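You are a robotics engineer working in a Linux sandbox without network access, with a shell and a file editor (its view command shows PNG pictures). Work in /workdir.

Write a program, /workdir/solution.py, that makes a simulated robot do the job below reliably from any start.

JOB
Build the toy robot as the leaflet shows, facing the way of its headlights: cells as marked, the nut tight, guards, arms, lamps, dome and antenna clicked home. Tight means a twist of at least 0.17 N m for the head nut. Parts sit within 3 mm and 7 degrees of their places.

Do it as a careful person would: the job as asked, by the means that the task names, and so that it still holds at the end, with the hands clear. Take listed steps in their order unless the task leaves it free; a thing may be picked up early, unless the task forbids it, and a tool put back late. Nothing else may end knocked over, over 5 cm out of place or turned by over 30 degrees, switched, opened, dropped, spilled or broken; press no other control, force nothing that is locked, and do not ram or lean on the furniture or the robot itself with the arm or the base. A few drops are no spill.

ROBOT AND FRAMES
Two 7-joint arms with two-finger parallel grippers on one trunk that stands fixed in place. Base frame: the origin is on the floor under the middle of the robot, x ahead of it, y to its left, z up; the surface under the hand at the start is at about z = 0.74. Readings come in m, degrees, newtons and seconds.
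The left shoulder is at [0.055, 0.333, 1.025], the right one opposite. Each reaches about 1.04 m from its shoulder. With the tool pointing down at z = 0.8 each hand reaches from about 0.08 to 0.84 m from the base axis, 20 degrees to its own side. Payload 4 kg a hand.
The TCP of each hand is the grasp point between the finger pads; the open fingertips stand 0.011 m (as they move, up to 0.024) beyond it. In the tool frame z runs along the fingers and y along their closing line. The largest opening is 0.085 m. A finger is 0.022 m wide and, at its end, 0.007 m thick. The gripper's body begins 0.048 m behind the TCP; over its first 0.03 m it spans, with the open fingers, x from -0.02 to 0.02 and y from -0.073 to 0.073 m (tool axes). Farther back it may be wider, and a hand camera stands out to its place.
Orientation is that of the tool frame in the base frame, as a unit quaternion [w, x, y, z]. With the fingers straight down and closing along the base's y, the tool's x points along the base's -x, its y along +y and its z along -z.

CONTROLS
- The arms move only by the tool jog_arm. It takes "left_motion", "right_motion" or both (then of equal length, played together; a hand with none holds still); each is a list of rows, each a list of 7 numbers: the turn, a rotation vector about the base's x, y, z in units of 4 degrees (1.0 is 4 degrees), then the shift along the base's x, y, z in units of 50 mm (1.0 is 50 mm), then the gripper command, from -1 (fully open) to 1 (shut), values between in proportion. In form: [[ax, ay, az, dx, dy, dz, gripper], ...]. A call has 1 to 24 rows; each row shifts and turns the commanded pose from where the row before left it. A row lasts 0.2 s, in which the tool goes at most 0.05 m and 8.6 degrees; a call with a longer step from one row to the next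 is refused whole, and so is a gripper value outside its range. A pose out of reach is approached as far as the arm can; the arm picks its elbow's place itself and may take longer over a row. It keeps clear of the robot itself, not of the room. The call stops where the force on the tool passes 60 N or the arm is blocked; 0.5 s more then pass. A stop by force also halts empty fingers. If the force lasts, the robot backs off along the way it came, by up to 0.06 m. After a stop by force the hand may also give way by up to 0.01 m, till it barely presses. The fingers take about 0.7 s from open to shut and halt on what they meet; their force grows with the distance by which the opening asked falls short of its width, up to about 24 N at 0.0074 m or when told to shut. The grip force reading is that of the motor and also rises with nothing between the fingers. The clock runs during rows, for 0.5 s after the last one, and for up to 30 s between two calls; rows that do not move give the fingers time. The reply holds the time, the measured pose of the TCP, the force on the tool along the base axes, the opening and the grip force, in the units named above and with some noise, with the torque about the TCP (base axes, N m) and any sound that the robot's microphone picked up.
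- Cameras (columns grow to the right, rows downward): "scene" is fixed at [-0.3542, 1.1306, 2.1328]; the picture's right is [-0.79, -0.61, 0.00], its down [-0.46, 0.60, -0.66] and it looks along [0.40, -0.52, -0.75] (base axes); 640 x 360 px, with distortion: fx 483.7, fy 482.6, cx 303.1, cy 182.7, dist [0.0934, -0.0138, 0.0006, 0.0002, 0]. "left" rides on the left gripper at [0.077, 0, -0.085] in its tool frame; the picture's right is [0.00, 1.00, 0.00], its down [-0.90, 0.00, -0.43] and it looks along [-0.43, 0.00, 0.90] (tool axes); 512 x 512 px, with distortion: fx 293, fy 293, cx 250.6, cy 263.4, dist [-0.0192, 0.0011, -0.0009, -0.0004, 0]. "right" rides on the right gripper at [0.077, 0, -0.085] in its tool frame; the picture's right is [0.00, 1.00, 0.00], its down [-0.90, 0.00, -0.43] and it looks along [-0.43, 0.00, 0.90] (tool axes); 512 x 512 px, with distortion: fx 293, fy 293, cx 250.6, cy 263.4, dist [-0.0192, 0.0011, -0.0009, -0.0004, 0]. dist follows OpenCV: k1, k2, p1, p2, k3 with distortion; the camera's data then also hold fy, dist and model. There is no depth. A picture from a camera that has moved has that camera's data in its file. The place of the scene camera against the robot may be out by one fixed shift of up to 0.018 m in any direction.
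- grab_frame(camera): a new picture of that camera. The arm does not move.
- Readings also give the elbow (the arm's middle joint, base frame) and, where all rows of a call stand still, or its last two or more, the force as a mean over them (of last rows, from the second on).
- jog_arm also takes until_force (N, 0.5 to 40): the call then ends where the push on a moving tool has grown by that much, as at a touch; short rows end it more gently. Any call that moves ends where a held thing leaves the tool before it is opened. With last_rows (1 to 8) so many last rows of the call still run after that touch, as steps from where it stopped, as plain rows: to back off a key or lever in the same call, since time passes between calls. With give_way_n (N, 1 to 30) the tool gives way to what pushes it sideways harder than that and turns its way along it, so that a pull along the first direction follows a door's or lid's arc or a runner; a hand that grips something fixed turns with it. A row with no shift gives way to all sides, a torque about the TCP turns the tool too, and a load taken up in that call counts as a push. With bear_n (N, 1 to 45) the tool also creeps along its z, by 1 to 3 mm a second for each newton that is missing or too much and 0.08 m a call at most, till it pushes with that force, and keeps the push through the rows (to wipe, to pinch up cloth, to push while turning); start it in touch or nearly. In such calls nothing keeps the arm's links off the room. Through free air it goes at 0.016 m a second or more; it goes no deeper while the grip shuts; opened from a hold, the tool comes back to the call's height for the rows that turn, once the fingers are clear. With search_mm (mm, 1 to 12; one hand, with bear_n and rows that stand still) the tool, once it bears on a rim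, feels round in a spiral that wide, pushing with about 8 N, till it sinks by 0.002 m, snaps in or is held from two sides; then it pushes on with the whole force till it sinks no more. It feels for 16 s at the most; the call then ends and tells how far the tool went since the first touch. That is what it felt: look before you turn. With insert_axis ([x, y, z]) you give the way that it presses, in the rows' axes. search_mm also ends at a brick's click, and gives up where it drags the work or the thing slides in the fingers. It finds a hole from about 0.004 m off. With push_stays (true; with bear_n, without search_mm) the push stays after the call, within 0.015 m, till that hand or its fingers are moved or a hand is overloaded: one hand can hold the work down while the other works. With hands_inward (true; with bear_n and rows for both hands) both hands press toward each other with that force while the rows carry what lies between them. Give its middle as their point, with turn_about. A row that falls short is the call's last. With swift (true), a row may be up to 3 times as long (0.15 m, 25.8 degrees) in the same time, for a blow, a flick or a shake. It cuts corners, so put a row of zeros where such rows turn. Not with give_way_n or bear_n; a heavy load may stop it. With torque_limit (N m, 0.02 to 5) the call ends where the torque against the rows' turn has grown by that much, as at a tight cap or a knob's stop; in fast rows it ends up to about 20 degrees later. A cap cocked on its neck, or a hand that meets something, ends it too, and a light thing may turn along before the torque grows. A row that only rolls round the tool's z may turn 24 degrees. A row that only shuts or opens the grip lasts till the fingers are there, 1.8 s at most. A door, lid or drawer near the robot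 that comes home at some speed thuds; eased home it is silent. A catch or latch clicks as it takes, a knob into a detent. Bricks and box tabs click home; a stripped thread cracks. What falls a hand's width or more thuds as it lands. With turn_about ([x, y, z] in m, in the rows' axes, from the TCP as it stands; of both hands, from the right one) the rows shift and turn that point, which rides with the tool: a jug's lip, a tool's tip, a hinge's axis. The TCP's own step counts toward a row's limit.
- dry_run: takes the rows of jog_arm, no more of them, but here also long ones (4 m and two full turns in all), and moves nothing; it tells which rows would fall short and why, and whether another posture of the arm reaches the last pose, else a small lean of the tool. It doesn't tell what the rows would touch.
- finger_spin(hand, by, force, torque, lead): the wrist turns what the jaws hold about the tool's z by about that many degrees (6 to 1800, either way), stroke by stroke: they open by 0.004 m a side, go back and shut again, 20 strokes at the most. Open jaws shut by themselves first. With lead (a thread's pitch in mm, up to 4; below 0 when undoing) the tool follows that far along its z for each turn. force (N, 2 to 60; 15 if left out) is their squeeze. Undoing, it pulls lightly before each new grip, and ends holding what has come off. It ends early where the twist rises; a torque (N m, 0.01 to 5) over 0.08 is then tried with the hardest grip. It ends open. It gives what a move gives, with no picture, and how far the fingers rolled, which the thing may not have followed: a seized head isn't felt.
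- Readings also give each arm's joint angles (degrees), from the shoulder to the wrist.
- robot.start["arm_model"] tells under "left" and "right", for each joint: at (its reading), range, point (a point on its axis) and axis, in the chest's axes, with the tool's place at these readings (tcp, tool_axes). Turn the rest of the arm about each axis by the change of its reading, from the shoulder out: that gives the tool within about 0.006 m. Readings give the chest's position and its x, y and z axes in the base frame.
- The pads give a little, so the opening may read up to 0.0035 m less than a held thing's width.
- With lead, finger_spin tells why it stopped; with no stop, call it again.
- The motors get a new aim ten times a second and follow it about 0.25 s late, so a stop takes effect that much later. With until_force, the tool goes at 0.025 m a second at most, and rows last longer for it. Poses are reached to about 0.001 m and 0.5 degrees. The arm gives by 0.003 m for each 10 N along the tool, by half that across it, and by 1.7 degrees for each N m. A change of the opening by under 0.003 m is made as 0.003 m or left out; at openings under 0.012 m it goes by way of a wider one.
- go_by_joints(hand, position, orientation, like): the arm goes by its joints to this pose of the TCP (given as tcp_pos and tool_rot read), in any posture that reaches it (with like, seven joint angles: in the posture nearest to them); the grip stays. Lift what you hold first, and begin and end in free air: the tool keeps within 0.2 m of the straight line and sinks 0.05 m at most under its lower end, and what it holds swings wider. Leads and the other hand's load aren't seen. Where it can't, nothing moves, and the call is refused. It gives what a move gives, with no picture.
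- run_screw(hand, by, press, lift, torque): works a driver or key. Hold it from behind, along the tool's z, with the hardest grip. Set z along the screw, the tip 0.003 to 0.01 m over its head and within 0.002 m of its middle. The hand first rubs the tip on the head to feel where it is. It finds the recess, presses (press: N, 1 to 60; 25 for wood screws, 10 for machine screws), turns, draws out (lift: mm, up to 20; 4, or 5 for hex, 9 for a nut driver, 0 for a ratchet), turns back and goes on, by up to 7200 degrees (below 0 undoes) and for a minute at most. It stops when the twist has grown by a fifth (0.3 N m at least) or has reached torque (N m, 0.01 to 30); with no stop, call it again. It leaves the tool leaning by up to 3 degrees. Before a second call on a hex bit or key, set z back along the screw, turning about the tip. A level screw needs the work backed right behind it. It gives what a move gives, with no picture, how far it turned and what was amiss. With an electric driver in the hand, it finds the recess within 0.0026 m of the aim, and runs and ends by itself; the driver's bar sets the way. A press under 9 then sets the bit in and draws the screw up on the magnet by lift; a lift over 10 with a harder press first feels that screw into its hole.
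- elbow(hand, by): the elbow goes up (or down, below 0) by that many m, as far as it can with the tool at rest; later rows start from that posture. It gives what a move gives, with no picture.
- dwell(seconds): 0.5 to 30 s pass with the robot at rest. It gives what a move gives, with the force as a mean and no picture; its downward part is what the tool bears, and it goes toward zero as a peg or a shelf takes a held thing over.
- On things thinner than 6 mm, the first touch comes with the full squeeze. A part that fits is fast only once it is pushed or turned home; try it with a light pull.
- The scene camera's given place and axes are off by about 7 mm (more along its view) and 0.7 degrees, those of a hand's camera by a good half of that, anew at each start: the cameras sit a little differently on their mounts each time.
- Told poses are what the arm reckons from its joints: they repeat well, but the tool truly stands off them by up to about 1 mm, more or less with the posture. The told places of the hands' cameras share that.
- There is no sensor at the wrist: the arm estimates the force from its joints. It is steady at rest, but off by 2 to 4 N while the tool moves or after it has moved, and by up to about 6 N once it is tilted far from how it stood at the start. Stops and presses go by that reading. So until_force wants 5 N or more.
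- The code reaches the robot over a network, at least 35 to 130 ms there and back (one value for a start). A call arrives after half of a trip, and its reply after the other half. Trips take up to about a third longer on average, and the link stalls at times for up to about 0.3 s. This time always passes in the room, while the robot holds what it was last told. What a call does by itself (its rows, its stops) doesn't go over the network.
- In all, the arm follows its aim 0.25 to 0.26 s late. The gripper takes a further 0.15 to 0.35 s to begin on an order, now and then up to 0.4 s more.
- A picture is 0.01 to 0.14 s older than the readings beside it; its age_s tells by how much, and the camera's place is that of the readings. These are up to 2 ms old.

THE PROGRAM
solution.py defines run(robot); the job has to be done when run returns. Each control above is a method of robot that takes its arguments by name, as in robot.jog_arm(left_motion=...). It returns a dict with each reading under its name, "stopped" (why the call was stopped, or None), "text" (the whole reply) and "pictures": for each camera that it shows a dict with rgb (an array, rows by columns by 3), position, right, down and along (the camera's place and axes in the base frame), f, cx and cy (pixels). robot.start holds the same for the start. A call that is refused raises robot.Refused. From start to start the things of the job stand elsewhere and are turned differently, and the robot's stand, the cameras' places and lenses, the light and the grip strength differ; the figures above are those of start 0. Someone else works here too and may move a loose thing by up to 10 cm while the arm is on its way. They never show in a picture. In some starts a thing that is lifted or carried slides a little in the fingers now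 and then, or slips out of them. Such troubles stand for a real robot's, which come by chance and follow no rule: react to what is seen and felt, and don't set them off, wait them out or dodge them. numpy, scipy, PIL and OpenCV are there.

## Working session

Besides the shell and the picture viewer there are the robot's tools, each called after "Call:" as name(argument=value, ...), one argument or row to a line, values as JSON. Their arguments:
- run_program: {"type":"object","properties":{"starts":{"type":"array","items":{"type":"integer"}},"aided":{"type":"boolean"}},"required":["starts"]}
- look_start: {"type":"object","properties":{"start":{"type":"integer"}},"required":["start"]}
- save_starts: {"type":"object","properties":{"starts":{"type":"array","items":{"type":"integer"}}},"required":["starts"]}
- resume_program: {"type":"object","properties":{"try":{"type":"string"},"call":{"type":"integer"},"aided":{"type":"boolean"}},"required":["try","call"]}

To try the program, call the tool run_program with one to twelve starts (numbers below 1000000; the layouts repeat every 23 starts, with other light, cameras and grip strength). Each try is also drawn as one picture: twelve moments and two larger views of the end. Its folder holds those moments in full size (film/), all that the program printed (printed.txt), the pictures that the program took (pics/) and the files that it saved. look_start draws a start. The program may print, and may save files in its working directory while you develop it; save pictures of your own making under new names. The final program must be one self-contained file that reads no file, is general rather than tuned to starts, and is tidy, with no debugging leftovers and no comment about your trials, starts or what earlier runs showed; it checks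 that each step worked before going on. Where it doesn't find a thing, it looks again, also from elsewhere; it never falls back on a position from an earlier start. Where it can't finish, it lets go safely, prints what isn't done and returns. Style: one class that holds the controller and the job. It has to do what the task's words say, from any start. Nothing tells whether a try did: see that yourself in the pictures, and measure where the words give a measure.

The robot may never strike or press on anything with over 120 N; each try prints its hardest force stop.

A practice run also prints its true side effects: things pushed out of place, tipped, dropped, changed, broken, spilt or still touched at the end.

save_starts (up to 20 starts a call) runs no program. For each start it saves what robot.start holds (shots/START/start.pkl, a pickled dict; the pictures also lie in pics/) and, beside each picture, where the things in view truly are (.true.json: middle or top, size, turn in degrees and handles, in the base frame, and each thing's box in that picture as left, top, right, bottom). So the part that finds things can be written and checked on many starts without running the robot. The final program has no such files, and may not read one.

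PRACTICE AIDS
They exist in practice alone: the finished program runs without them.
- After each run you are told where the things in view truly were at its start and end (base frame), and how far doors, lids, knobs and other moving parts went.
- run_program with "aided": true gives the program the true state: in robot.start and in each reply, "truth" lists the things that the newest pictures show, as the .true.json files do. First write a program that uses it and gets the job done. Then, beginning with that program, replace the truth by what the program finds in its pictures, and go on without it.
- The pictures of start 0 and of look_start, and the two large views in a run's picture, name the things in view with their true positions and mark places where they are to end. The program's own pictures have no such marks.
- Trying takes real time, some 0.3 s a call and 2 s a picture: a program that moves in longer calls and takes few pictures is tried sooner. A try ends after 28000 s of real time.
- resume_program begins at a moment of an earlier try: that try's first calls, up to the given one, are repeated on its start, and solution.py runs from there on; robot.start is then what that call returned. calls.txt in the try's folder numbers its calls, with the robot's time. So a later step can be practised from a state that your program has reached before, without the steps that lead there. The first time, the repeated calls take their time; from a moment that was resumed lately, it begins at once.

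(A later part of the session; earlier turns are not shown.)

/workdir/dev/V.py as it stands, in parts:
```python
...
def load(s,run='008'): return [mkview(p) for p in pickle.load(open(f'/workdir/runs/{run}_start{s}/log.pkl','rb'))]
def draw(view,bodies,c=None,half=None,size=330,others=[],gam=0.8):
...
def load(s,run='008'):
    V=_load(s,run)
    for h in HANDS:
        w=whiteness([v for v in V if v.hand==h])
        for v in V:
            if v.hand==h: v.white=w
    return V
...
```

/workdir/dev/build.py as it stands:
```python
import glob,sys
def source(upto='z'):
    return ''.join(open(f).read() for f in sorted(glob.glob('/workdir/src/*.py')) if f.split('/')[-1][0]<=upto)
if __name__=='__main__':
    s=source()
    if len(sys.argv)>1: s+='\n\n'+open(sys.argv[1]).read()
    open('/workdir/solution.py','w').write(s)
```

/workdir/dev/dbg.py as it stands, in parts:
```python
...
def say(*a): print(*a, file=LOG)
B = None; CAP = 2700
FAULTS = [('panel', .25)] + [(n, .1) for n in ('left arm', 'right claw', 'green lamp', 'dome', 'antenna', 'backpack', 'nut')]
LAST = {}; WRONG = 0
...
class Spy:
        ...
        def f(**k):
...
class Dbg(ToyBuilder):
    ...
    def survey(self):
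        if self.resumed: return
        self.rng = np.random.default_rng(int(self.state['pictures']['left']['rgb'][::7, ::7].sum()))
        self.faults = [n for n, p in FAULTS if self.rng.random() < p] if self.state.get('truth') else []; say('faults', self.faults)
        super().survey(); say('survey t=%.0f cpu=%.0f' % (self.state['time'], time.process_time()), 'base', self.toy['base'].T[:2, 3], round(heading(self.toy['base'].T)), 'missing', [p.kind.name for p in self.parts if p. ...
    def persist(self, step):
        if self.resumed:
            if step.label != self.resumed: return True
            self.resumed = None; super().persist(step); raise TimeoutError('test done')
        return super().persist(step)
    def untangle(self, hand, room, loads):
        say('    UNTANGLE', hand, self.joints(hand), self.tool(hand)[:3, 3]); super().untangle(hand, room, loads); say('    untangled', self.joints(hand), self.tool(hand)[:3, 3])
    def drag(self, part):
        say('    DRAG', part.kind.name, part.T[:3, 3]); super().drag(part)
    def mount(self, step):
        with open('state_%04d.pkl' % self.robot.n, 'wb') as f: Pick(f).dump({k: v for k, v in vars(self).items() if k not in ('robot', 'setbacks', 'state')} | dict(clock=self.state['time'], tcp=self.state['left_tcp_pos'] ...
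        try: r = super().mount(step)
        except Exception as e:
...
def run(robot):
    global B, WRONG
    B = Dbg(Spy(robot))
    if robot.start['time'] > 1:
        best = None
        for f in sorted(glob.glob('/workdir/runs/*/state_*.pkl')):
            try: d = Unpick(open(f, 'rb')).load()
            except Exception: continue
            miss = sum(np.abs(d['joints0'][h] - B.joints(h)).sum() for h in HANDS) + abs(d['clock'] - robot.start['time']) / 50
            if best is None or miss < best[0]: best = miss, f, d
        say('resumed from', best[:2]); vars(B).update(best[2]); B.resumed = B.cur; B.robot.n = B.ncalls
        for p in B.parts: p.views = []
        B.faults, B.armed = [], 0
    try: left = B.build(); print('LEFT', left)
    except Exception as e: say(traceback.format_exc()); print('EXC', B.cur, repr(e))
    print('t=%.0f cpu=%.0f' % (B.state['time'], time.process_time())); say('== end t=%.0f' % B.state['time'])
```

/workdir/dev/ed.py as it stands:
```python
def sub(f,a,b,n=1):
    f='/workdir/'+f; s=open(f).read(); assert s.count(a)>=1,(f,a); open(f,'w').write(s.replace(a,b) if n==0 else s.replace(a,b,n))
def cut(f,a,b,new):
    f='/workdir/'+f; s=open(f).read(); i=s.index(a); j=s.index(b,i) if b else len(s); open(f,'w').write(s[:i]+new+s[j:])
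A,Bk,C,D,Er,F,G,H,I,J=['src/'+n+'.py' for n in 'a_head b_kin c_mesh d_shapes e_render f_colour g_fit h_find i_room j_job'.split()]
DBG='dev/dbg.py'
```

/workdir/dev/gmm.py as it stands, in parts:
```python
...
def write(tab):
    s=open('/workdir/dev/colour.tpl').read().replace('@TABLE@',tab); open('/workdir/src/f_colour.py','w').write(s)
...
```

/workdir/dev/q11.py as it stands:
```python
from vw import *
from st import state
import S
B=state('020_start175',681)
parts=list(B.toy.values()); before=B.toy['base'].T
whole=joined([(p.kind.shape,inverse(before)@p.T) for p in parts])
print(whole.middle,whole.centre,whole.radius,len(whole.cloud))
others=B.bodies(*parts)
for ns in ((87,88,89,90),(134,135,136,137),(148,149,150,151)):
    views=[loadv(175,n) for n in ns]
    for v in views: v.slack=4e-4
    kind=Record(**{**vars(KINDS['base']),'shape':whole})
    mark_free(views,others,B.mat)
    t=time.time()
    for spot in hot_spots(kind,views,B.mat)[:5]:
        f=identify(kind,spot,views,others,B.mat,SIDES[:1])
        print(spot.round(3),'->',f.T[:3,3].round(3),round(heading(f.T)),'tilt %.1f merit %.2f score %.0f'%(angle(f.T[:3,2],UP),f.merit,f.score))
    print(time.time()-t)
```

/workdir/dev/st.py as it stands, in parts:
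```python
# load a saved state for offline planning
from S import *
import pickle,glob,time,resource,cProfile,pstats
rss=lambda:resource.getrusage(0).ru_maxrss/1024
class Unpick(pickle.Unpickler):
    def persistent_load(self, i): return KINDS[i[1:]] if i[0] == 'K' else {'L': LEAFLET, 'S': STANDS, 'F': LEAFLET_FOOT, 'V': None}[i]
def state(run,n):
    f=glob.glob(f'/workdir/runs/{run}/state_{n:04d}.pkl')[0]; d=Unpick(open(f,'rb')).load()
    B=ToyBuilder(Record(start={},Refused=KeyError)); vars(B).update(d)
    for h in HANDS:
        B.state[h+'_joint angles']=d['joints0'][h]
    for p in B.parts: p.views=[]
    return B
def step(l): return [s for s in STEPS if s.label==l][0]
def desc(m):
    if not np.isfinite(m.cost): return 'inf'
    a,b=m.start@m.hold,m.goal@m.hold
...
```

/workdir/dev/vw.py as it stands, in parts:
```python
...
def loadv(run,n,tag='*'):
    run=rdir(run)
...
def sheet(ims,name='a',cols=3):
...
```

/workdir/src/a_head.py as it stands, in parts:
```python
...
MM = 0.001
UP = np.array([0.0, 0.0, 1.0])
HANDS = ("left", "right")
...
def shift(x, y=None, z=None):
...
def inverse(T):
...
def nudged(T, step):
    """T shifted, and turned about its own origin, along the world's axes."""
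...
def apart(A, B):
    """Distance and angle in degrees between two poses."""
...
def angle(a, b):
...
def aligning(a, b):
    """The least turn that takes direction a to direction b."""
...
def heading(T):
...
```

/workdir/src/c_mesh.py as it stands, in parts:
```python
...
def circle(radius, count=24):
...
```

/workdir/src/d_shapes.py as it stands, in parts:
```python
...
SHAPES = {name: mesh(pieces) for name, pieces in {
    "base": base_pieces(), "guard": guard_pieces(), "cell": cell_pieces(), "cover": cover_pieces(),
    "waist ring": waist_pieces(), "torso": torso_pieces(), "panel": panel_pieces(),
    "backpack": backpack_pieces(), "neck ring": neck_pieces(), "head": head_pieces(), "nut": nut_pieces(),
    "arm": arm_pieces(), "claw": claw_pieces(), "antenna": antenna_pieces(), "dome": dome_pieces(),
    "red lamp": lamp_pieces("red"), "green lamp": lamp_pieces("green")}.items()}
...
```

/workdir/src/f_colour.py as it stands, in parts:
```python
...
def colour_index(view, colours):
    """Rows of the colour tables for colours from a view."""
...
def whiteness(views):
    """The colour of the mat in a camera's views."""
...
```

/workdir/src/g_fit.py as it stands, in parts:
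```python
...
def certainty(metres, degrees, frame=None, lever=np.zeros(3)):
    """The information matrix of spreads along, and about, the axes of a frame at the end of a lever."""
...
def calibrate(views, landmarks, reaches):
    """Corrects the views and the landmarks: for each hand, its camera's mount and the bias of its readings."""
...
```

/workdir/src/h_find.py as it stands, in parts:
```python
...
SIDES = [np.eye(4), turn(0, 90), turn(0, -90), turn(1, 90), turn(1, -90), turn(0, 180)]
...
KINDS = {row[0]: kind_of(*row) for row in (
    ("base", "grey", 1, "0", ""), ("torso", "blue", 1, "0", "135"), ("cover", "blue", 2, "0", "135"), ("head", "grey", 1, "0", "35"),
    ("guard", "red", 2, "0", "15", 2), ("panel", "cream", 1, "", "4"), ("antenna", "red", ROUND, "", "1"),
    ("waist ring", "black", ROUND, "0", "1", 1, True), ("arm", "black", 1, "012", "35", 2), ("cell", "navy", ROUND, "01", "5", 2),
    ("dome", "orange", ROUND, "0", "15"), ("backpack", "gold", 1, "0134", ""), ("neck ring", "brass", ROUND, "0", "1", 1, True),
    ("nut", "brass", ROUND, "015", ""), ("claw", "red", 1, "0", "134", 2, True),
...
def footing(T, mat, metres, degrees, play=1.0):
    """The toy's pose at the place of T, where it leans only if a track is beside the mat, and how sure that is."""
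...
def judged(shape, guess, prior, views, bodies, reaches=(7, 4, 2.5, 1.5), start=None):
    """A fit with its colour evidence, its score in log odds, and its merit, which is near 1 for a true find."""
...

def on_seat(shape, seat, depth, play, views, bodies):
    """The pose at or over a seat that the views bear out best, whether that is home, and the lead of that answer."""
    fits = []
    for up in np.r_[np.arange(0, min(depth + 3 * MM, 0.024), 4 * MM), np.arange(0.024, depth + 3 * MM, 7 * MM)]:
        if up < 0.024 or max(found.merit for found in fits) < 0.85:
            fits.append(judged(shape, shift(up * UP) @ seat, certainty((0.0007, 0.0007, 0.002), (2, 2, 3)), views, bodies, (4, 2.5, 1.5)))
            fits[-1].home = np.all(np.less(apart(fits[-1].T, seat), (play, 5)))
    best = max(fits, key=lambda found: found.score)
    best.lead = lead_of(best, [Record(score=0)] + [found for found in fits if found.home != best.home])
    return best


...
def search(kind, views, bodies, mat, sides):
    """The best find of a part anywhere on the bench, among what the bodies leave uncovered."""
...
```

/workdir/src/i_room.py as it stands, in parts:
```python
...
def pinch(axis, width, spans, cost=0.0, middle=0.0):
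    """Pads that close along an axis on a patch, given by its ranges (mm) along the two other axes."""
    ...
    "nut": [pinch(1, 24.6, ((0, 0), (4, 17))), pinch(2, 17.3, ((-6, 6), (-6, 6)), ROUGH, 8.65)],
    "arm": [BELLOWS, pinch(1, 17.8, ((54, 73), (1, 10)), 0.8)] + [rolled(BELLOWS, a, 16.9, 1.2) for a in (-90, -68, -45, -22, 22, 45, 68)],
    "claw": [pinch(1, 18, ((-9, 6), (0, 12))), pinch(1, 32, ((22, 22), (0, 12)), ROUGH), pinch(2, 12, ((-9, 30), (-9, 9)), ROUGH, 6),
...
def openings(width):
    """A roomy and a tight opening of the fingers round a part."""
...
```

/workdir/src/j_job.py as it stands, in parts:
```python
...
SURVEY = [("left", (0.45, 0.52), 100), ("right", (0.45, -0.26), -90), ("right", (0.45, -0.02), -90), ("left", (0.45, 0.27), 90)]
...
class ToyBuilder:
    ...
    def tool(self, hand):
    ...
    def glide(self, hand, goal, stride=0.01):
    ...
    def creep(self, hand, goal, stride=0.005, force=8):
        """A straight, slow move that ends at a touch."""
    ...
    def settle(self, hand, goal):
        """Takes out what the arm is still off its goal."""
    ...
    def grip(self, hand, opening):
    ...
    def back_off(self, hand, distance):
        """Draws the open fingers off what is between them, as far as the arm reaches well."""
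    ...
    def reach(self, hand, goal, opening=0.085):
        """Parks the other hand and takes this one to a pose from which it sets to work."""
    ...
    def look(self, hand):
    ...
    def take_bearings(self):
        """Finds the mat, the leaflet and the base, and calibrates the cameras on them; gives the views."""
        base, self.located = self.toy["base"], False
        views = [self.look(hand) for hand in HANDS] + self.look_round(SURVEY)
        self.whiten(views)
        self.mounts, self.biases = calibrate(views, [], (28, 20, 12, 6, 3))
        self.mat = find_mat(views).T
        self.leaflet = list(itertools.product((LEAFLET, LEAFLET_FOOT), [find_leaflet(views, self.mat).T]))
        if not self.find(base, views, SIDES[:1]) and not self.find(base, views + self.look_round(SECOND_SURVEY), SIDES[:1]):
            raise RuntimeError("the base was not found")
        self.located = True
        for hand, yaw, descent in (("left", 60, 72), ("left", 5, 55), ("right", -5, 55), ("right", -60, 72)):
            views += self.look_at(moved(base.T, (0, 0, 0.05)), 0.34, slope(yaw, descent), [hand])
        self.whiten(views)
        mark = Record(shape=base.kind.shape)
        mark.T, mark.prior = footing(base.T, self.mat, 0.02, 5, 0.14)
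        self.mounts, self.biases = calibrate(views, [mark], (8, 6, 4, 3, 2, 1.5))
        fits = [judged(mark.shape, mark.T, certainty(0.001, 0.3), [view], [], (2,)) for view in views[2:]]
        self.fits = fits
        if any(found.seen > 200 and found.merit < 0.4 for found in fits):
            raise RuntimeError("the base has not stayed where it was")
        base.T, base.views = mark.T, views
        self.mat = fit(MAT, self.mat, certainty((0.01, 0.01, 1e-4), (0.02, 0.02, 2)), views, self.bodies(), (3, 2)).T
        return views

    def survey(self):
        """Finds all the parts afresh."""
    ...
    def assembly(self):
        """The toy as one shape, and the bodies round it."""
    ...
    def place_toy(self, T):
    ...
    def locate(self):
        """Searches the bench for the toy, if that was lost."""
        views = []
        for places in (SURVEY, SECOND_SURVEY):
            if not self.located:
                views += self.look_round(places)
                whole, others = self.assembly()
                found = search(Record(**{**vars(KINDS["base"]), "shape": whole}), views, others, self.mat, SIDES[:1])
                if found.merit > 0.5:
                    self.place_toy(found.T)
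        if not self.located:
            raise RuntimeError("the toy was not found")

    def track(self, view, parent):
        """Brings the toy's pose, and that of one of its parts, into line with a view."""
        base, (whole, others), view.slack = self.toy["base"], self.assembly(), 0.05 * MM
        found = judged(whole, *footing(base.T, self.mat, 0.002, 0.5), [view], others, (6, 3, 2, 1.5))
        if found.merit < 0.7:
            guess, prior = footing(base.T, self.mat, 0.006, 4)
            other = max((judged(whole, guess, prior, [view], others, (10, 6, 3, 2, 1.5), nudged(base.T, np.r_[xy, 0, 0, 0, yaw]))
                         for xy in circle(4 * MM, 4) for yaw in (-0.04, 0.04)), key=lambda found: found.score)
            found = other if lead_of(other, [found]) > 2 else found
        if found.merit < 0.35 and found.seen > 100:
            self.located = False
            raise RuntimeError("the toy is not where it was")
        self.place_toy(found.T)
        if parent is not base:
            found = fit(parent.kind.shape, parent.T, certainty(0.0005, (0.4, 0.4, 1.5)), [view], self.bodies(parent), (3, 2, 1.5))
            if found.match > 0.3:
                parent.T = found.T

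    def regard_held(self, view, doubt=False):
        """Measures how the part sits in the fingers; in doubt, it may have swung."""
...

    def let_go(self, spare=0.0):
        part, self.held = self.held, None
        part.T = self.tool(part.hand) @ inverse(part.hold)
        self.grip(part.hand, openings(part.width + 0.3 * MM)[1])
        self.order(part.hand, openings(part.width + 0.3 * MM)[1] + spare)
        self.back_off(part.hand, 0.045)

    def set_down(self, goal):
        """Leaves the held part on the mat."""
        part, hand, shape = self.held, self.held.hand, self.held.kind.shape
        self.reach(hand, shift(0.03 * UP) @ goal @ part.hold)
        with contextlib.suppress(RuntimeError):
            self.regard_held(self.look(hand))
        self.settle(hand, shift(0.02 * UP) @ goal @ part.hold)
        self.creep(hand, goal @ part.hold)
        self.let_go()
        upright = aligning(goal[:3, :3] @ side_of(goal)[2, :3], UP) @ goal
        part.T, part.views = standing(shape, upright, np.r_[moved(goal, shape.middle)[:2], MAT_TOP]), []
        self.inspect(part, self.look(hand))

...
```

```bash
cd /workdir/dev; cat > e12b.py <<'EOF'
from ed import *
cut(J,"    def let_go(self, spare=0.0):","        upright = aligning(goal",'''    def let_go(self, on_mat=False):
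        """Opens the fingers and draws them off; one that is under the part first gives way, so as not to roll it."""
        part, self.held = self.held, None
        tool, (roomy, tight) = self.tool(part.hand), openings(part.width + 0.3 * MM)
        part.T, beneath = tool @ inverse(part.hold), on_mat and abs(tool[2, 1]) > 0.3
        self.grip(part.hand, roomy if beneath else tight)
        if beneath:
            self.glide(part.hand, shift(-0.01 * tool[2, 1] * tool[:3, 1] * (1, 1, 0)) @ tool, 0.002)
        self.back_off(part.hand, 0.045)

    def set_down(self, goal):
        """Leaves the held part on the mat."""
        part, hand, shape, planned = self.held, self.held.hand, self.held.kind.shape, self.held.hold
        self.reach(hand, shift(0.03 * UP) @ goal @ part.hold)
        with contextlib.suppress(RuntimeError):
            self.regard_held(self.look(hand))
        if apart(part.hold, planned)[1] > 10:
            raise RuntimeError("the %s has swung in the fingers" % part.kind.name)
        self.settle(hand, shift(0.02 * UP) @ goal @ part.hold)
        self.creep(hand, goal @ part.hold)
        self.let_go(on_mat=True)
''')
sub(I,"pinch(1, 17.8, ((54, 73), (1, 10)), 0.8)","pinch(1, 17.8, ((54, 73), (1, 10)), 1.9)")
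# dbg
sub(DBG,'''        if self.resumed: return
        self.rng''','''        if self.resumed: return True
        self.rng''')
sub(DBG,"        super().survey(); say('survey t","        try: super().survey()\n        except Exception as e: say('  !! SURVEY', repr(e), ['%.2f/%d' % (f.merit, f.seen) for f in LAST.get('judged', [])[-8:]]); raise\n        say('survey t")
sub(DBG,"if not p.plain])\n    def persist(self, step):\n        if self.resumed:\n            if step.label != self.resumed: return True\n            self.resumed = None; super().persist(step); raise TimeoutError('test done')\n        return super().persist(step)",
"""if not p.plain])
        return True
    def take_bearings(self):
        r = super().take_bearings(); say('  bearings', ['%.2f/%d' % (f.merit, f.seen) for f in LAST['judged'][-len(r) + 2:]], 'base z %.1f tilt %.2f' % (self.toy['base'].T[2, 3] * 1000, angle(self.toy['base'].T[:3, 2], UP))); return r
    def locate(self):
        if self.located: return
        say('    LOCATE'); super().locate(); T = self.toy['base'].T; say('    located', T[:3, 3], round(heading(T)), 'tilt %.1f merit %.2f' % (angle(T[:3, 2], UP), LAST['search'][-1].merit))
    def persist(self, label, *a):
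        if self.resumed:
            if label != self.resumed: return True
            self.resumed = None; super().persist(label, *a); raise TimeoutError('test done')
        r = super().persist(label, *a)
        if label == STOP: raise TimeoutError('test done')
        return r""")
sub(DBG,"B = None; CAP = 2700","B = None; CAP = 2900; STOP = None")
sub(DBG,"        B.faults, B.armed = [], 0\n","        B.faults, B.armed, B.located = [], 0, True\n")
sub('dev/st.py',"    for p in B.parts: p.views=[]\n","    for p in B.parts: p.views=[]\n    B.located=True\n")
EOF
python e12b.py; cat S.py V.py | head -40; cat py; ./py q11.py
```

```text
import sys,glob,os; sys.path.insert(0,'/workdir/dev')
os.environ.setdefault('OPENBLAS_NUM_THREADS','1')
import linecache
_src=''.join(open(_f).read() for _f in sorted(glob.glob('/workdir/src/*.py')))
_src=_src.replace('return Record(points=points[keep], normal','return Record(share=share[keep], edges=edges[edge][keep], points=points[keep], normal')
linecache.cache['SRC']=(len(_src),None,_src.splitlines(True),'SRC')
exec(compile(_src,'SRC','exec'))
cv2.setNumThreads(1)
np.set_printoptions(precision=4,suppress=True,linewidth=160)
from S import *
import pickle,geo,time,functools
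from montage import montage
@functools.lru_cache(None)
def fing(w): return mesh(finger_pieces(w),20)
def mkview(p,cam=None):
    K=geo.camK(p); m=cv2.initUndistortRectifyMap(K,np.array(p['dist']),None,K,p['rgb'].shape[1::-1],cv2.CV_32FC1)
    im=cv2.remap(p['rgb'],*m,cv2.INTER_CUBIC,borderMode=cv2.BORDER_REPLICATE)
    h=p['hand']; c=pose(p['position'],Rotation.from_matrix(geo.camR(p)).as_matrix())
    return Record(image=im,camera=(c if cam is None else cam).copy(),focal=np.array([p['f'],p['fy']]),centre=np.array([p['cx'],p['cy']]),hand=h,tool=c@inverse(MOUNT),told=c@inverse(MOUNT),opening=p['widths'][h],fingers=fing(round(p['widths'][h],4)),name=p.get('name'),truth=p.get('truth'),white=np.ones(3),slack=0.0005,play=np.zeros(7))
def load(s,run='008'): return [mkview(p) for p in pickle.load(open(f'/workdir/runs/{run}_start{s}/log.pkl','rb'))]
def draw(view,bodies,c=None,half=None,size=330,others=[],gam=0.8):
    s0,T0=bodies[0]
    c=moved(T0,s0.centre) if c is None else np.array(c); half=half or s0.radius*1.15
    uv,d=project(view,c); r=half/max(d,.01)*293; s=size/(2*r)
    M=np.array([[-s,0,size/2+s*uv[0]],[0,-s,size/2+s*uv[1]]])
    im=cv2.warpAffine((255*(np.clip(view.image,0,255)/255)**gam)[:,:,::-1].astype(np.uint8),M,(size,size),flags=cv2.INTER_CUBIC)
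    for k,(sh,T) in enumerate(bodies):
        o=outline(view,sh,T,bystanders(view,sh,T,bodies+others),max(1,5/s))
        if o is None: continue
        for p in project(view,moved(T,o.points))[0]@M[:,:2].T+M[:,2]:
            cv2.circle(im,(int(p[0]*16),int(p[1]*16)),12,(0,255,0) if k==0 else (255,255,0),-1,cv2.LINE_AA,4)
    return im
def at(x,y,z,yaw): return shift(x,y,z)@turn(2,yaw)
def label(im,t): cv2.putText(im,t,(2,12),0,0.42,(0,0,0),3); cv2.putText(im,t,(2,12),0,0.42,(255,255,255),1); return im
_load=load
def load(s,run='008'):
    V=_load(s,run)
    for h in HANDS:
        w=whiteness([v for v in V if v.hand==h])
        for v in V:
#!/bin/bash
cd /workdir/dev; PYTHONPATH=/workdir/dev:$PYTHONPATH exec python "$@"
[0.0008 0.     0.0304] [ 0.0045 -0.      0.1134] 0.14303011074302519 35859
[0.562 0.294 0.78 ] -> [0.513 0.237 0.744] 69 tilt 4.4 merit 0.42 score 387
[0.455 0.519 0.78 ] -> [0.397 0.599 0.752] 13 tilt 3.5 merit -0.40 score -2533
[0.424 0.691 0.78 ] -> [0.36  0.749 0.741] 44 tilt 0.8 merit -0.27 score -522
5.154337406158447
[0.458 0.303 0.78 ] -> [0.516 0.249 0.747] 72 tilt 4.5 merit 0.64 score 1272
[0.444 0.567 0.78 ] -> [0.392 0.627 0.741] -90 tilt 5.3 merit -0.23 score -1400
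[0.562 0.294 0.78 ] -> [0.514 0.238 0.744] 69 tilt 4.2 merit 0.36 score 137
5.374022483825684
[ 0.436 -0.009  0.779] -> [0.454 0.011 0.748] -6 tilt 2.2 merit -0.13 score -1158
[ 0.43  -0.253  0.779] -> [ 0.439 -0.247  0.747] 149 tilt 0.6 merit -0.16 score -2055
[0.566 0.302 0.78 ] -> [0.521 0.247 0.744] 75 tilt 4.1 merit 0.49 score 622
5.952661991119385
```

```bash
cd /workdir/dev; cat > q12.py <<'EOF'
from vw import *
from st import state
B=state('020_start175',681)
parts=list(B.toy.values()); before=B.toy['base'].T
whole,others=B.assembly()
print(list(B.toy))
ims=[]
for ns in ((87,88,89,90),(134,135,136,137),(148,149,150,151)):
    views=[loadv(175,n) for n in ns]
    for v in views: v.slack=4e-4
    kind=Record(**{**vars(KINDS['base']),'shape':whole})
    t=time.time()
    f=search(kind,views,others,B.mat,SIDES[:1])
    print(f.T[:3,3].round(4),round(heading(f.T),1),'tilt %.1f merit %.2f score %.0f'%(angle(f.T[:3,2],UP),f.merit,f.score),time.time()-t)
    g=max((judged(whole,*footing(f.T,B.mat,0.01,6),views,others,(10,6,3,2,1.5),nudged(f.T,np.r_[xy,0,0,0,yaw])) for xy in circle(6*MM,4) for yaw in (-.05,.05)),key=lambda f:f.score)
    print('  ',g.T[:3,3].round(4),round(heading(g.T),1),'tilt %.1f merit %.2f score %.0f'%(angle(g.T[:3,2],UP),g.merit,g.score),time.time()-t)
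    v=min(views,key=lambda v:np.linalg.norm(v.camera[:3,3]-f.T[:3,3]))
    ims+= [draw(v,[(whole,f.T)],size=500),draw(v,[(whole,g.T)],size=500)]
sheet(ims[::2]+ims[1::2],'a',3)
EOF
./py q12.py
```

```text
['base', 'left guard', 'right guard', 'right cell', 'left cell', 'cover', 'waist ring', 'torso', 'backpack', 'panel', 'neck ring', 'head', 'nut', 'left arm']
[0.5129 0.2368 0.744 ] 69.5 tilt 4.4 merit 0.42 score 387 5.234924554824829
   [0.5173 0.2479 0.744 ] 69.7 tilt 4.0 merit 0.93 score 2257 6.7525811195373535
[0.5158 0.2488 0.7474] 71.8 tilt 4.5 merit 0.64 score 1272 5.342510938644409
   [0.5185 0.2486 0.7442] 69.0 tilt 4.0 merit 0.86 score 2018 6.780646324157715
[0.5212 0.2475 0.7444] 75.1 tilt 4.1 merit 0.49 score 622 6.155672073364258
   [0.5229 0.2542 0.7444] 75.2 tilt 4.0 merit 0.91 score 2154 7.600013494491577
```

View /workdir/view/a.png

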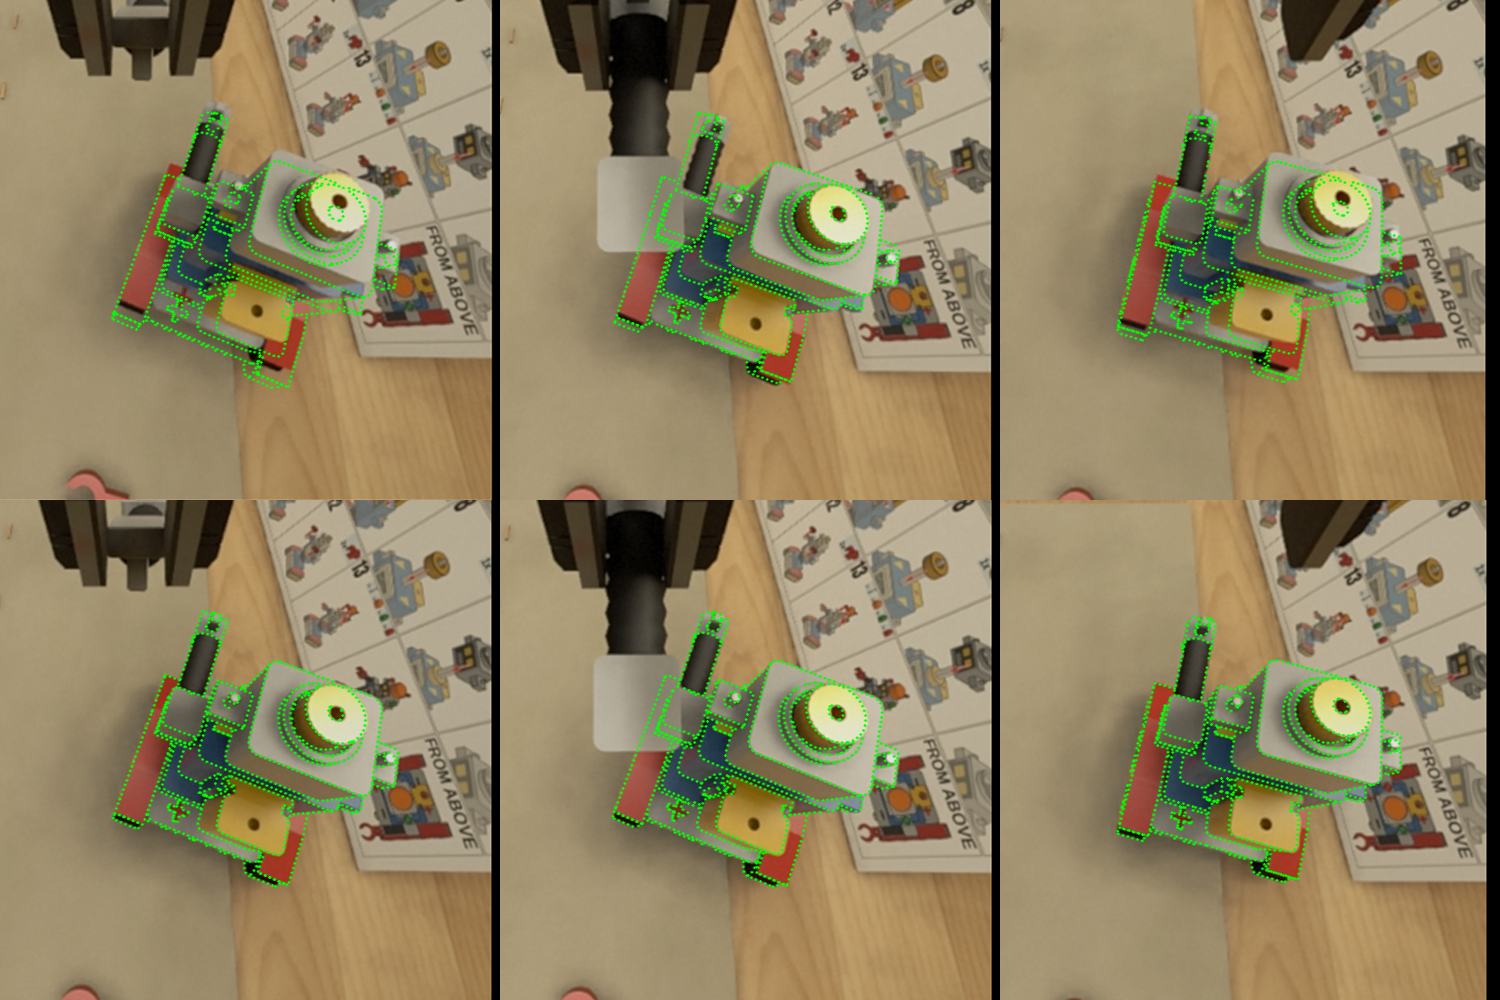

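```bash
cd /workdir/dev; cat > e13b.py <<'EOF'
from ed import *
sub(H,'''def on_seat(shape''','''def pushed_toy(shape, T, mat, views, bodies):
    """The best fit of the toy where it may have been pushed a little from T."""
    guess, prior = footing(T, mat, 0.007, 5)
    return max((judged(shape, guess, prior, views, bodies, (10, 6, 3, 2, 1.5), nudged(T, np.r_[xy, 0, 0, 0, yaw]))
                for xy in circle(5 * MM, 4) for yaw in (-0.045, 0.045)), key=lambda found: found.score)


def on_seat(shape''')
cut(J,"            guess, prior = footing(base.T, self.mat, 0.006, 4)","            found = other if","            other = pushed_toy(whole, base.T, self.mat, [view], others)\n")
sub(J,'''                if found.merit > 0.5:
                    self.place_toy(found.T)''','''                if found.merit > 0.2 and (found := pushed_toy(whole, found.T, self.mat, views, others)).merit > 0.55:
                    self.place_toy(found.T)''')
sub(J,"        self.fits = fits\n","")
EOF
python e13b.py; cat > q13.py <<'EOF'
from vw import *
import re
# survey consistency on logged surveys
for run in sorted(glob.glob('/workdir/runs/020_*')+glob.glob('/workdir/runs/019_*')[:4]):
    name=run.split('/')[-1]
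    ds=[]
    for n in range(1,11):
        d=pickle.load(open(sorted(glob.glob(f'{run}/v{n:03d}_*.pkl'))[0],'rb')); ds.append(d)
    views=[]
    for n,d in enumerate(ds,1):
        v=loadv(name,n); v.told=d['told']; v.slack=4e-4; views.append(v)
    T0=[T for n,T,f in ds[6]['parts'] if n=='base']
    if not T0: print(name,'no base'); continue
    mat=ds[6]['fixtures'][-1]
    for v in views: v.tool=v.told; v.camera=v.tool@inverse(ds[6+3*(v.hand=='right')]['tool'])@ds[6+3*(v.hand=='right')]['camera']
    for h in HANDS:
        w=whiteness([v for v in views if v.hand==h])
        for v in views:
            if v.hand==h: v.white=w; v.tones=colour_index(v,v.image).astype(np.int32)
    mark=Record(shape=SHAPES['base']); mark.T,mark.prior=footing(T0[0],mat,.02,5,.14); z0=mark.T[2,3]
    calibrate(views,[mark],(8,6,4,3,2,1.5))
    fits=[judged(mark.shape,mark.T,certainty(0.001,0.3),[v],[],(2,)) for v in views[2:]]
    print(name,'z %.2f %.2f tilt %.2f'%(z0*1000,mark.T[2,3]*1000,angle(mark.T[:3,2],UP)),' '.join('%.2f/%d'%(f.merit,f.seen) for f in fits), [d['hand'][0] for d in ds[6:]])
EOF
./py q13.py
```

```text
019_start141 z 748.00 748.00 tilt 0.03 1.06/491 0.94/293 1.04/404 1.07/414 1.08/406 0.99/447 1.06/229 0.97/426 ['r', 'r', 'l', 'l']
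019_start147 z 748.00 747.99 tilt 0.01 1.02/322 1.12/450 1.08/438 1.05/422 1.08/401 1.06/415 0.90/289 1.05/450 ['r', 'r', 'l', 'l']
019_start151 z 748.00 747.98 tilt 0.01 1.06/352 1.07/365 0.99/409 1.04/437 1.05/416 1.01/424 1.03/347 1.02/438 ['r', 'r', 'l', 'l']
019_start158 z 748.00 748.00 tilt 0.00 1.00/517 0.92/250 1.03/415 0.99/475 1.02/412 1.01/482 -0.08/0 1.08/497 ['r', 'r', 'l', 'l']Traceback (most recent call last):
  File "/workdir/dev/q13.py", line 8, in <module>
    d=pickle.load(open(sorted(glob.glob(f'{run}/v{n:03d}_*.pkl'))[0],'rb')); ds.append(d)
                       ~~~~~~~~~~~~~~~~~~~~~~~~~~~~~~~~~~~~~~~~~~^^^
IndexError: list index out of range
```

```bash
cd /workdir/dev; python - <<'EOF'
s=open('q13.py').read()
s=s.replace("    for n in range(1,11):\n","    for n in range(1,11):\n        if not glob.glob(f'{run}/v{n:03d}_*.pkl'): break\n")
s=s.replace("    T0=[T","    if len(ds)<7: print(name,len(ds)); continue\n    ref={d['hand']:d for d in ds}\n    T0=[T")
s=s.replace("inverse(ds[6+3*(v.hand=='right')]['tool'])@ds[6+3*(v.hand=='right')]['camera']","inverse(ref[v.hand]['tool'])@ref[v.hand]['camera']").replace("+glob.glob('/workdir/runs/019_*')[:4]","")
open('q13.py','w').write(s)
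EOF
./py q13.py; cat ../runs/020_start162/log.txt | head -20
```

```text
020_start162 z 748.00 748.00 tilt 0.00 1.04/405 1.01/245 -0.33/434 -0.27/412 -0.24/417 -0.30/408 -0.18/445 ['r', 'r', 'r']
020_start165 z 748.00 748.02 tilt 0.01 1.09/411 1.04/285 1.10/387 1.02/525 1.00/496 1.03/444 -0.08/0 1.00/429 ['r', 'r', 'r', 'r']
020_start166 z 748.00 748.02 tilt 0.02 1.11/372 1.02/221 1.02/408 1.06/417 1.08/416 1.03/425 0.99/202 1.06/431 ['r', 'r', 'l', 'l']
020_start167 z 748.00 748.02 tilt 0.03 1.05/291 1.09/384 1.06/425 1.07/420 1.07/419 1.03/417 1.05/290 1.07/435 ['r', 'r', 'l', 'l']
020_start168 z 748.00 747.99 tilt 0.02 1.11/471 0.87/127 0.98/445 1.05/411 1.06/417 1.07/383 -0.08/0 1.07/447 ['r', 'r', 'r', 'r']
020_start171 z 748.00 748.02 tilt 0.02 1.11/362 1.02/193 1.10/379 1.07/415 1.08/422 1.05/441 1.02/26 1.00/430 ['r', 'r', 'r', 'r']
020_start173 z 748.00 748.01 tilt 0.00 1.08/380 -0.01/0 -0.07/412 -0.11/431 -0.11/417 -0.13/439 -0.11/436 -0.14/744 ['r', 'r', 'r', 'l']
020_start175 z 748.00 748.02 tilt 0.01 1.03/195 1.11/390 1.11/367 1.05/527 1.03/519 1.03/450 1.02/420 0.98/95 ['r', 'r', 'r', 'r']
020_start176 z 748.00 748.00 tilt 0.00 1.11/391 1.04/163 1.05/409 1.06/419 1.07/425 1.04/433 1.08/197 1.03/454 ['r', 'r', 'l', 'l']
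020_start177 z 748.00 748.02 tilt 0.01 1.06/285 1.12/435 1.11/363 1.06/526 1.06/524 1.10/391 1.09/435 0.99/131 ['r', 'r', 'r', 'l']
020_start179 z 748.00 748.01 tilt 0.00 1.08/378 -0.08/0 1.04/443 1.06/410 1.05/417 1.03/412 1.12/14 1.08/421 ['r', 'r', 'l', 'l']
020_start182 z 748.00 748.00 tilt 0.01 0.99/456 -0.08/0 0.99/417 1.08/404 1.09/409 1.05/393 0.99/114 1.02/445 ['r', 'r', 'r', 'r']
faults []
    study base
    v9 inspect False m=0.51 lead 0.9 2.1 UNSURE 
== end t=113
```

```bash
cd /workdir/dev; sed -i 's/found.seen > 200 and found.merit < 0.4/found.seen > 200 and found.merit < 0.5/' ../src/j_job.py; grep -n "== left arm" -A28 ../runs/019_start141/log.txt | cut -c1-200; python build.py; python lint.py | tail -8; sed -i "s/STOP = None/STOP = 'left guard'/" dbg.py; python build.py dbg.py; sed -i "s/STOP = 'left guard'/STOP = None/" dbg.py
```

```text
160:== left arm  #512 t=981 cpu=83 mb=271
161-  take arm right cost 5.9 lean 18/18 open 29 at [ 0.5  -0.39  0.75] up 0->0 tip [70.  0.  5.]
162-    v62 inspect [-0.2 -0.0 0.0 | 0.3 -0.3 -0.1] m=1.11 lead 2.2 2.8 plain 
163-  taken w=17.9/17.8
164-    v63 held [-0.1 0.2 -0.5 | 0.5 -0.3 0.4] m=1.03 n=206
165-    v63 toy [1.7 0.1 -0.3 | -0.0 -0.5 0.2] m=0.89 parent [-0.4 0.2 0.4 | 0.1 0.2 -0.3] m=0.79
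166-    v64 held [0.1 -0.1 0.0 | -0.0 0.2 -0.1] m=0.99 n=193
167-    v64 toy [-1.4 0.1 0.3 | -0.0 0.6 -0.4] m=0.70 parent [0.5 0.1 -0.5 | 0.2 -0.4 0.7] m=0.72
168-    v65 held [-0.1 -0.1 -0.1 | 0.2 0.4 -0.1] m=0.92 n=196
169-    v65 toy [1.1 -0.4 0.1 | -0.1 -0.7 -0.4] m=0.71 parent [-0.0 0.1 0.5 | 0.0 0.4 0.3] m=0.74
170-  lowered to 12.6 peck [0. 0. 0.] F [0.7 1.  2.7]
171-    v66 held [-0.0 -0.0 -0.0 | -0.1 0.0 -0.0] m=0.95 n=190
172-    v66 toy [-0.9 0.2 -0.3 | 0.1 0.6 0.0] m=0.69 parent [0.0 -0.1 -0.4 | -0.1 -0.4 0.0] m=0.65
173-    v67 held [-0.0 0.0 -0.1 | -0.0 0.2 -0.0] m=0.93 n=203
174-    v67 toy [0.6 0.2 0.4 | -0.1 -0.3 0.0] m=0.77 parent [-0.1 0.0 0.6 | -0.0 -0.0 -0.1] m=0.71
175-  lowered to 0.9 peck [0. 0. 0.] F [-0.4  1.2  2.1]
176-    v68 toy [-0.1 -0.3 -0.7 | -0.1 0.0 -0.2] m=0.76 parent [-0.1 -0.1 -0.5 | -0.0 0.2 -0.2] m=0.78
177-  v68 CHECK left arm home=True fast=False [-0.3 -0.0 2.5 | 0.7 2.9 0.2] m=1.00 lead 1.7 ev 6159
178-  PRESS
179-    v69 toy [-1.6 0.2 0.1 | -0.2 0.2 0.7] m=0.86 parent [0.2 0.2 0.1 | 0.5 0.3 -0.7] m=0.90
180-      #577 t=1080 jog_arm {'bear_n': 24}  F=[-6.2  1.5 22.8] z=928.8 w=0.0 | heard: snap
181-  pressed True left cost 2.5 lean 0
182-    v70 toy [0.1 -0.4 0.2 | -0.1 0.0 -0.0] m=0.84 parent [0.1 -0.1 -0.1 | -0.1 -0.1 -0.0] m=0.84
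183-  v70 CHECK left arm home=True fast=True [0.1 0.1 0.1 | -1.0 -0.4 0.0] m=0.98 lead 8.8 ev 646
184-== right arm  #580 t=1083 cpu=96 mb=278
185-  take arm right cost 8.8 lean 8/60 open 22 at [ 0.69 -0.4   0.75] up 90->30 tip [33. -2. 11.]
186-    v71 inspect [-0.5 1.3 0.5 | -1.2 -0.1 -0.7] m=1.03 lead 4.4 4.9 plain 
187-  taken w=17.6/16.9
188-  SET DOWN arm [ 0.49 -0.07  0.76]
unused local rest in lambda
unused local view in hand_over
unused globals ['kind_of', 'rolled', 'run']
classes ['ToyBuilder']
unused method __init__
fields never read ['box', 'step']
self attrs never set []
longest line 145 lines 2407
```

Call:
run_program(
  starts=[162,173],
  aided=true,
)

```text
start 162: the program ran to its end; ended at 152 s after 85 calls; force stops 0; side effects: none; picture: runs/021_start162/film.png
truly, at the start (base frame, m): robot drive base middle [0.518, 0.04, 0.857], turned -90.0 degrees; round cell middle [0.366, 0.453, 0.761], turned -173.0 degrees; round cell middle [0.34, 0.282, 0.761], turned 167.0 degrees; battery cover middle [0.466, 0.37, 0.765], turned 47.0 degrees; waist ring middle [0.439, 0.461, 0.757], turned 0.0 degrees; robot torso middle [0.58, 0.204, 0.782], turned 89.0 degrees; chest panel middle [0.373, 0.2, 0.775], turned -90.0 degrees; robot backpack middle [0.564, -0.141, 0.773], turned -14.0 degrees; neck ring middle [0.464, 0.266, 0.754], turned -48.0 degrees; robot head middle [0.584, 0.462, 0.77], turned 64.0 degrees; robot claw middle [0.397, -0.043, 0.754], turned -150.0 degrees; robot claw middle [0.319, -0.253, 0.746], turned -180.0 degrees; track guard middle [0.538, -0.09, 0.754], turned -90.0 degrees; track guard middle [0.468, -0.386, 0.754], turned -175.0 degrees; head nut middle [0.349, 0.117, 0.757], turned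 -11.0 degrees; robot arm middle [0.633, -0.237, 0.751], turned 1.0 degrees
truly, at the end (base frame, m): robot drive base middle [0.518, 0.04, 0.857], turned -90.0 degrees; round cell middle [0.366, 0.453, 0.761], turned -173.0 degrees; round cell middle [0.34, 0.282, 0.761], turned 167.0 degrees; battery cover middle [0.466, 0.37, 0.765], turned 47.0 degrees; waist ring middle [0.439, 0.461, 0.757], turned 0.0 degrees; robot torso middle [0.58, 0.204, 0.782], turned 89.0 degrees; chest panel middle [0.373, 0.2, 0.775], turned -90.0 degrees; robot backpack middle [0.564, -0.141, 0.773], turned -14.0 degrees; neck ring middle [0.464, 0.266, 0.754], turned -48.0 degrees; robot head middle [0.584, 0.462, 0.77], turned 64.0 degrees; robot claw middle [0.397, -0.043, 0.754], turned -150.0 degrees; robot claw middle [0.319, -0.253, 0.746], turned -180.0 degrees; track guard middle [0.538, -0.09, 0.754], turned -90.0 degrees; track guard middle [0.518, -0.017, 0.795], turned 90.0 degrees; head nut middle [0.349, 0.117, 0.757], turned -11.0 degrees; robot arm middle [0.633, -0.237, 0.751], turned 1.0 degrees
EXC left guard TimeoutError('test done')
t=152 cpu=40

start 173: the program ran to its end; ended at 72 s after 46 calls; force stops 0; side effects: none; picture: runs/021_start173/film.png
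truly, at the start (base frame, m): robot drive base middle [0.416, 0.019, 0.857], turned -90.0 degrees; round cell middle [0.277, 0.416, 0.761], turned -17.0 degrees; round cell middle [0.235, 0.313, 0.761], turned 168.0 degrees; battery cover middle [0.358, 0.369, 0.765], turned -90.0 degrees; waist ring middle [0.298, 0.099, 0.757], turned 140.0 degrees; robot torso middle [0.45, 0.21, 0.782], turned -90.0 degrees; chest panel middle [0.27, 0.178, 0.775], turned -90.0 degrees; robot backpack middle [0.253, -0.373, 0.773], turned -119.0 degrees; neck ring middle [0.323, 0.199, 0.754], turned -66.0 degrees; robot head middle [0.47, 0.407, 0.77], turned -138.0 degrees; robot claw middle [0.452, -0.251, 0.754], turned 119.0 degrees; robot claw middle [0.528, -0.323, 0.751], turned -178.0 degrees; track guard middle [0.313, -0.121, 0.754], turned 42.0 degrees; track guard middle [0.525, 0.021, 0.752], turned -168.0 degrees; head nut middle [0.377, 0.154, 0.757], turned -62.0 degrees; robot arm middle [0.383, -0.267, 0.759], turned 163.0 degrees
truly, at the end (base frame, m): robot drive base middle [0.435, -0.065, 0.857], turned -89.0 degrees; round cell middle [0.277, 0.416, 0.761], turned -17.0 degrees; round cell middle [0.235, 0.313, 0.761], turned 168.0 degrees; battery cover middle [0.358, 0.369, 0.765], turned -90.0 degrees; waist ring middle [0.298, 0.099, 0.757], turned 140.0 degrees; robot torso middle [0.45, 0.21, 0.782], turned -90.0 degrees; chest panel middle [0.27, 0.178, 0.775], turned -90.0 degrees; robot backpack middle [0.253, -0.373, 0.773], turned -119.0 degrees; neck ring middle [0.323, 0.199, 0.754], turned -66.0 degrees; robot head middle [0.47, 0.407, 0.77], turned -138.0 degrees; robot claw middle [0.452, -0.251, 0.754], turned 119.0 degrees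; robot claw middle [0.528, -0.323, 0.751], turned -178.0 degrees; track guard middle [0.313, -0.121, 0.754], turned 42.0 degrees; track guard middle [0.525, 0.021, 0.752], turned -168.0 degrees; head nut middle [0.377, 0.154, 0.757], turned -62.0 degrees; robot arm middle [0.383, -0.267, 0.759], turned 163.0 degrees
survey: the base has not stayed where it was
EXC survey KeyError('left')
t=72 cpu=9
```

```bash
cd /workdir; cat runs/021_start173/log.txt | cut -c1-220; head -12 runs/021_start162/log.txt | cut -c1-220
```

```text
faults ['left arm']
  !! SURVEY RuntimeError('the base has not stayed where it was') ['-0.08/0', '-0.08/0', '1.07/380', '0.50/21', '1.03/410', '-0.23/416', '-0.23/413', '-0.18/429']
Traceback (most recent call last):
  File "solution.py", line 2572, in run
    try: left = B.build(); print('LEFT', left)
                ~~~~~~~^^
  File "solution.py", line 2394, in build
    for again in (True, False) if self.persist("survey", self.survey) else ():
                                  ~~~~~~~~~~~~^^^^^^^^^^^^^^^^^^^^^^^
  File "solution.py", line 2499, in persist
    r = super().persist(label, *a)
  File "solution.py", line 2372, in persist
    if attempt(*arguments):
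       ~~~~~~~^^^^^^^^^^^^
  File "solution.py", line 2484, in survey
    self.rng = np.random.default_rng(int(self.state['pictures']['left']['rgb'][::7, ::7].sum()))
                                         ~~~~~~~~~~~~~~~~~~~~~~^^^^^^^^
KeyError: 'left'

== end t=72
faults []
  bearings ['-0.08/0', '-0.08/0', '1.11/408', '1.04/232', '1.02/406', '1.05/417', '1.08/415', '1.03/419'] base z 748.0 tilt 0.01
survey t=66 cpu=36 base [0.52 0.04] -180 missing [] unsure ['head', 'panel']
== left guard  #45 t=66 cpu=36 mb=210
  take guard right cost 2.0 lean 9/9 open 34 at [ 0.47 -0.39  0.75] up 0->0 tip [19.  0.  5.]
    v11 inspect [-0.5 2.9 1.8 | 0.2 0.1 0.0] m=1.14 lead 3.5 2.5 plain 
  taken w=23.2/23.0
    v12 toy [-0.4 -0.1 0.0 | -0.0 0.0 -0.0] m=1.02 
    v13 held [1.5 -0.1 -0.5 | 0.0 0.3 0.3] m=1.09 n=122
    v13 toy [0.2 -0.1 0.9 | 0.1 -0.0 -0.0] m=1.10 
    v14 held [0.2 -0.0 -0.3 | 0.0 0.1 -0.0] m=1.08 n=122
    v14 toy [0.0 -0.1 -0.2 | 0.0 -0.1 -0.0] m=1.09 
```

```bash
cd /workdir/dev; sed -i "s/int(self.state\['pictures'\]\['left'\]/int(self.robot.start['pictures']['left']/" dbg.py; grep -n "STOP = " dbg.py; python build.py dbg.py; rm -rf ../old/src_022; cp -r ../src ../old/src_022
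```

```text
7:B = None; CAP = 2900; STOP = None
```

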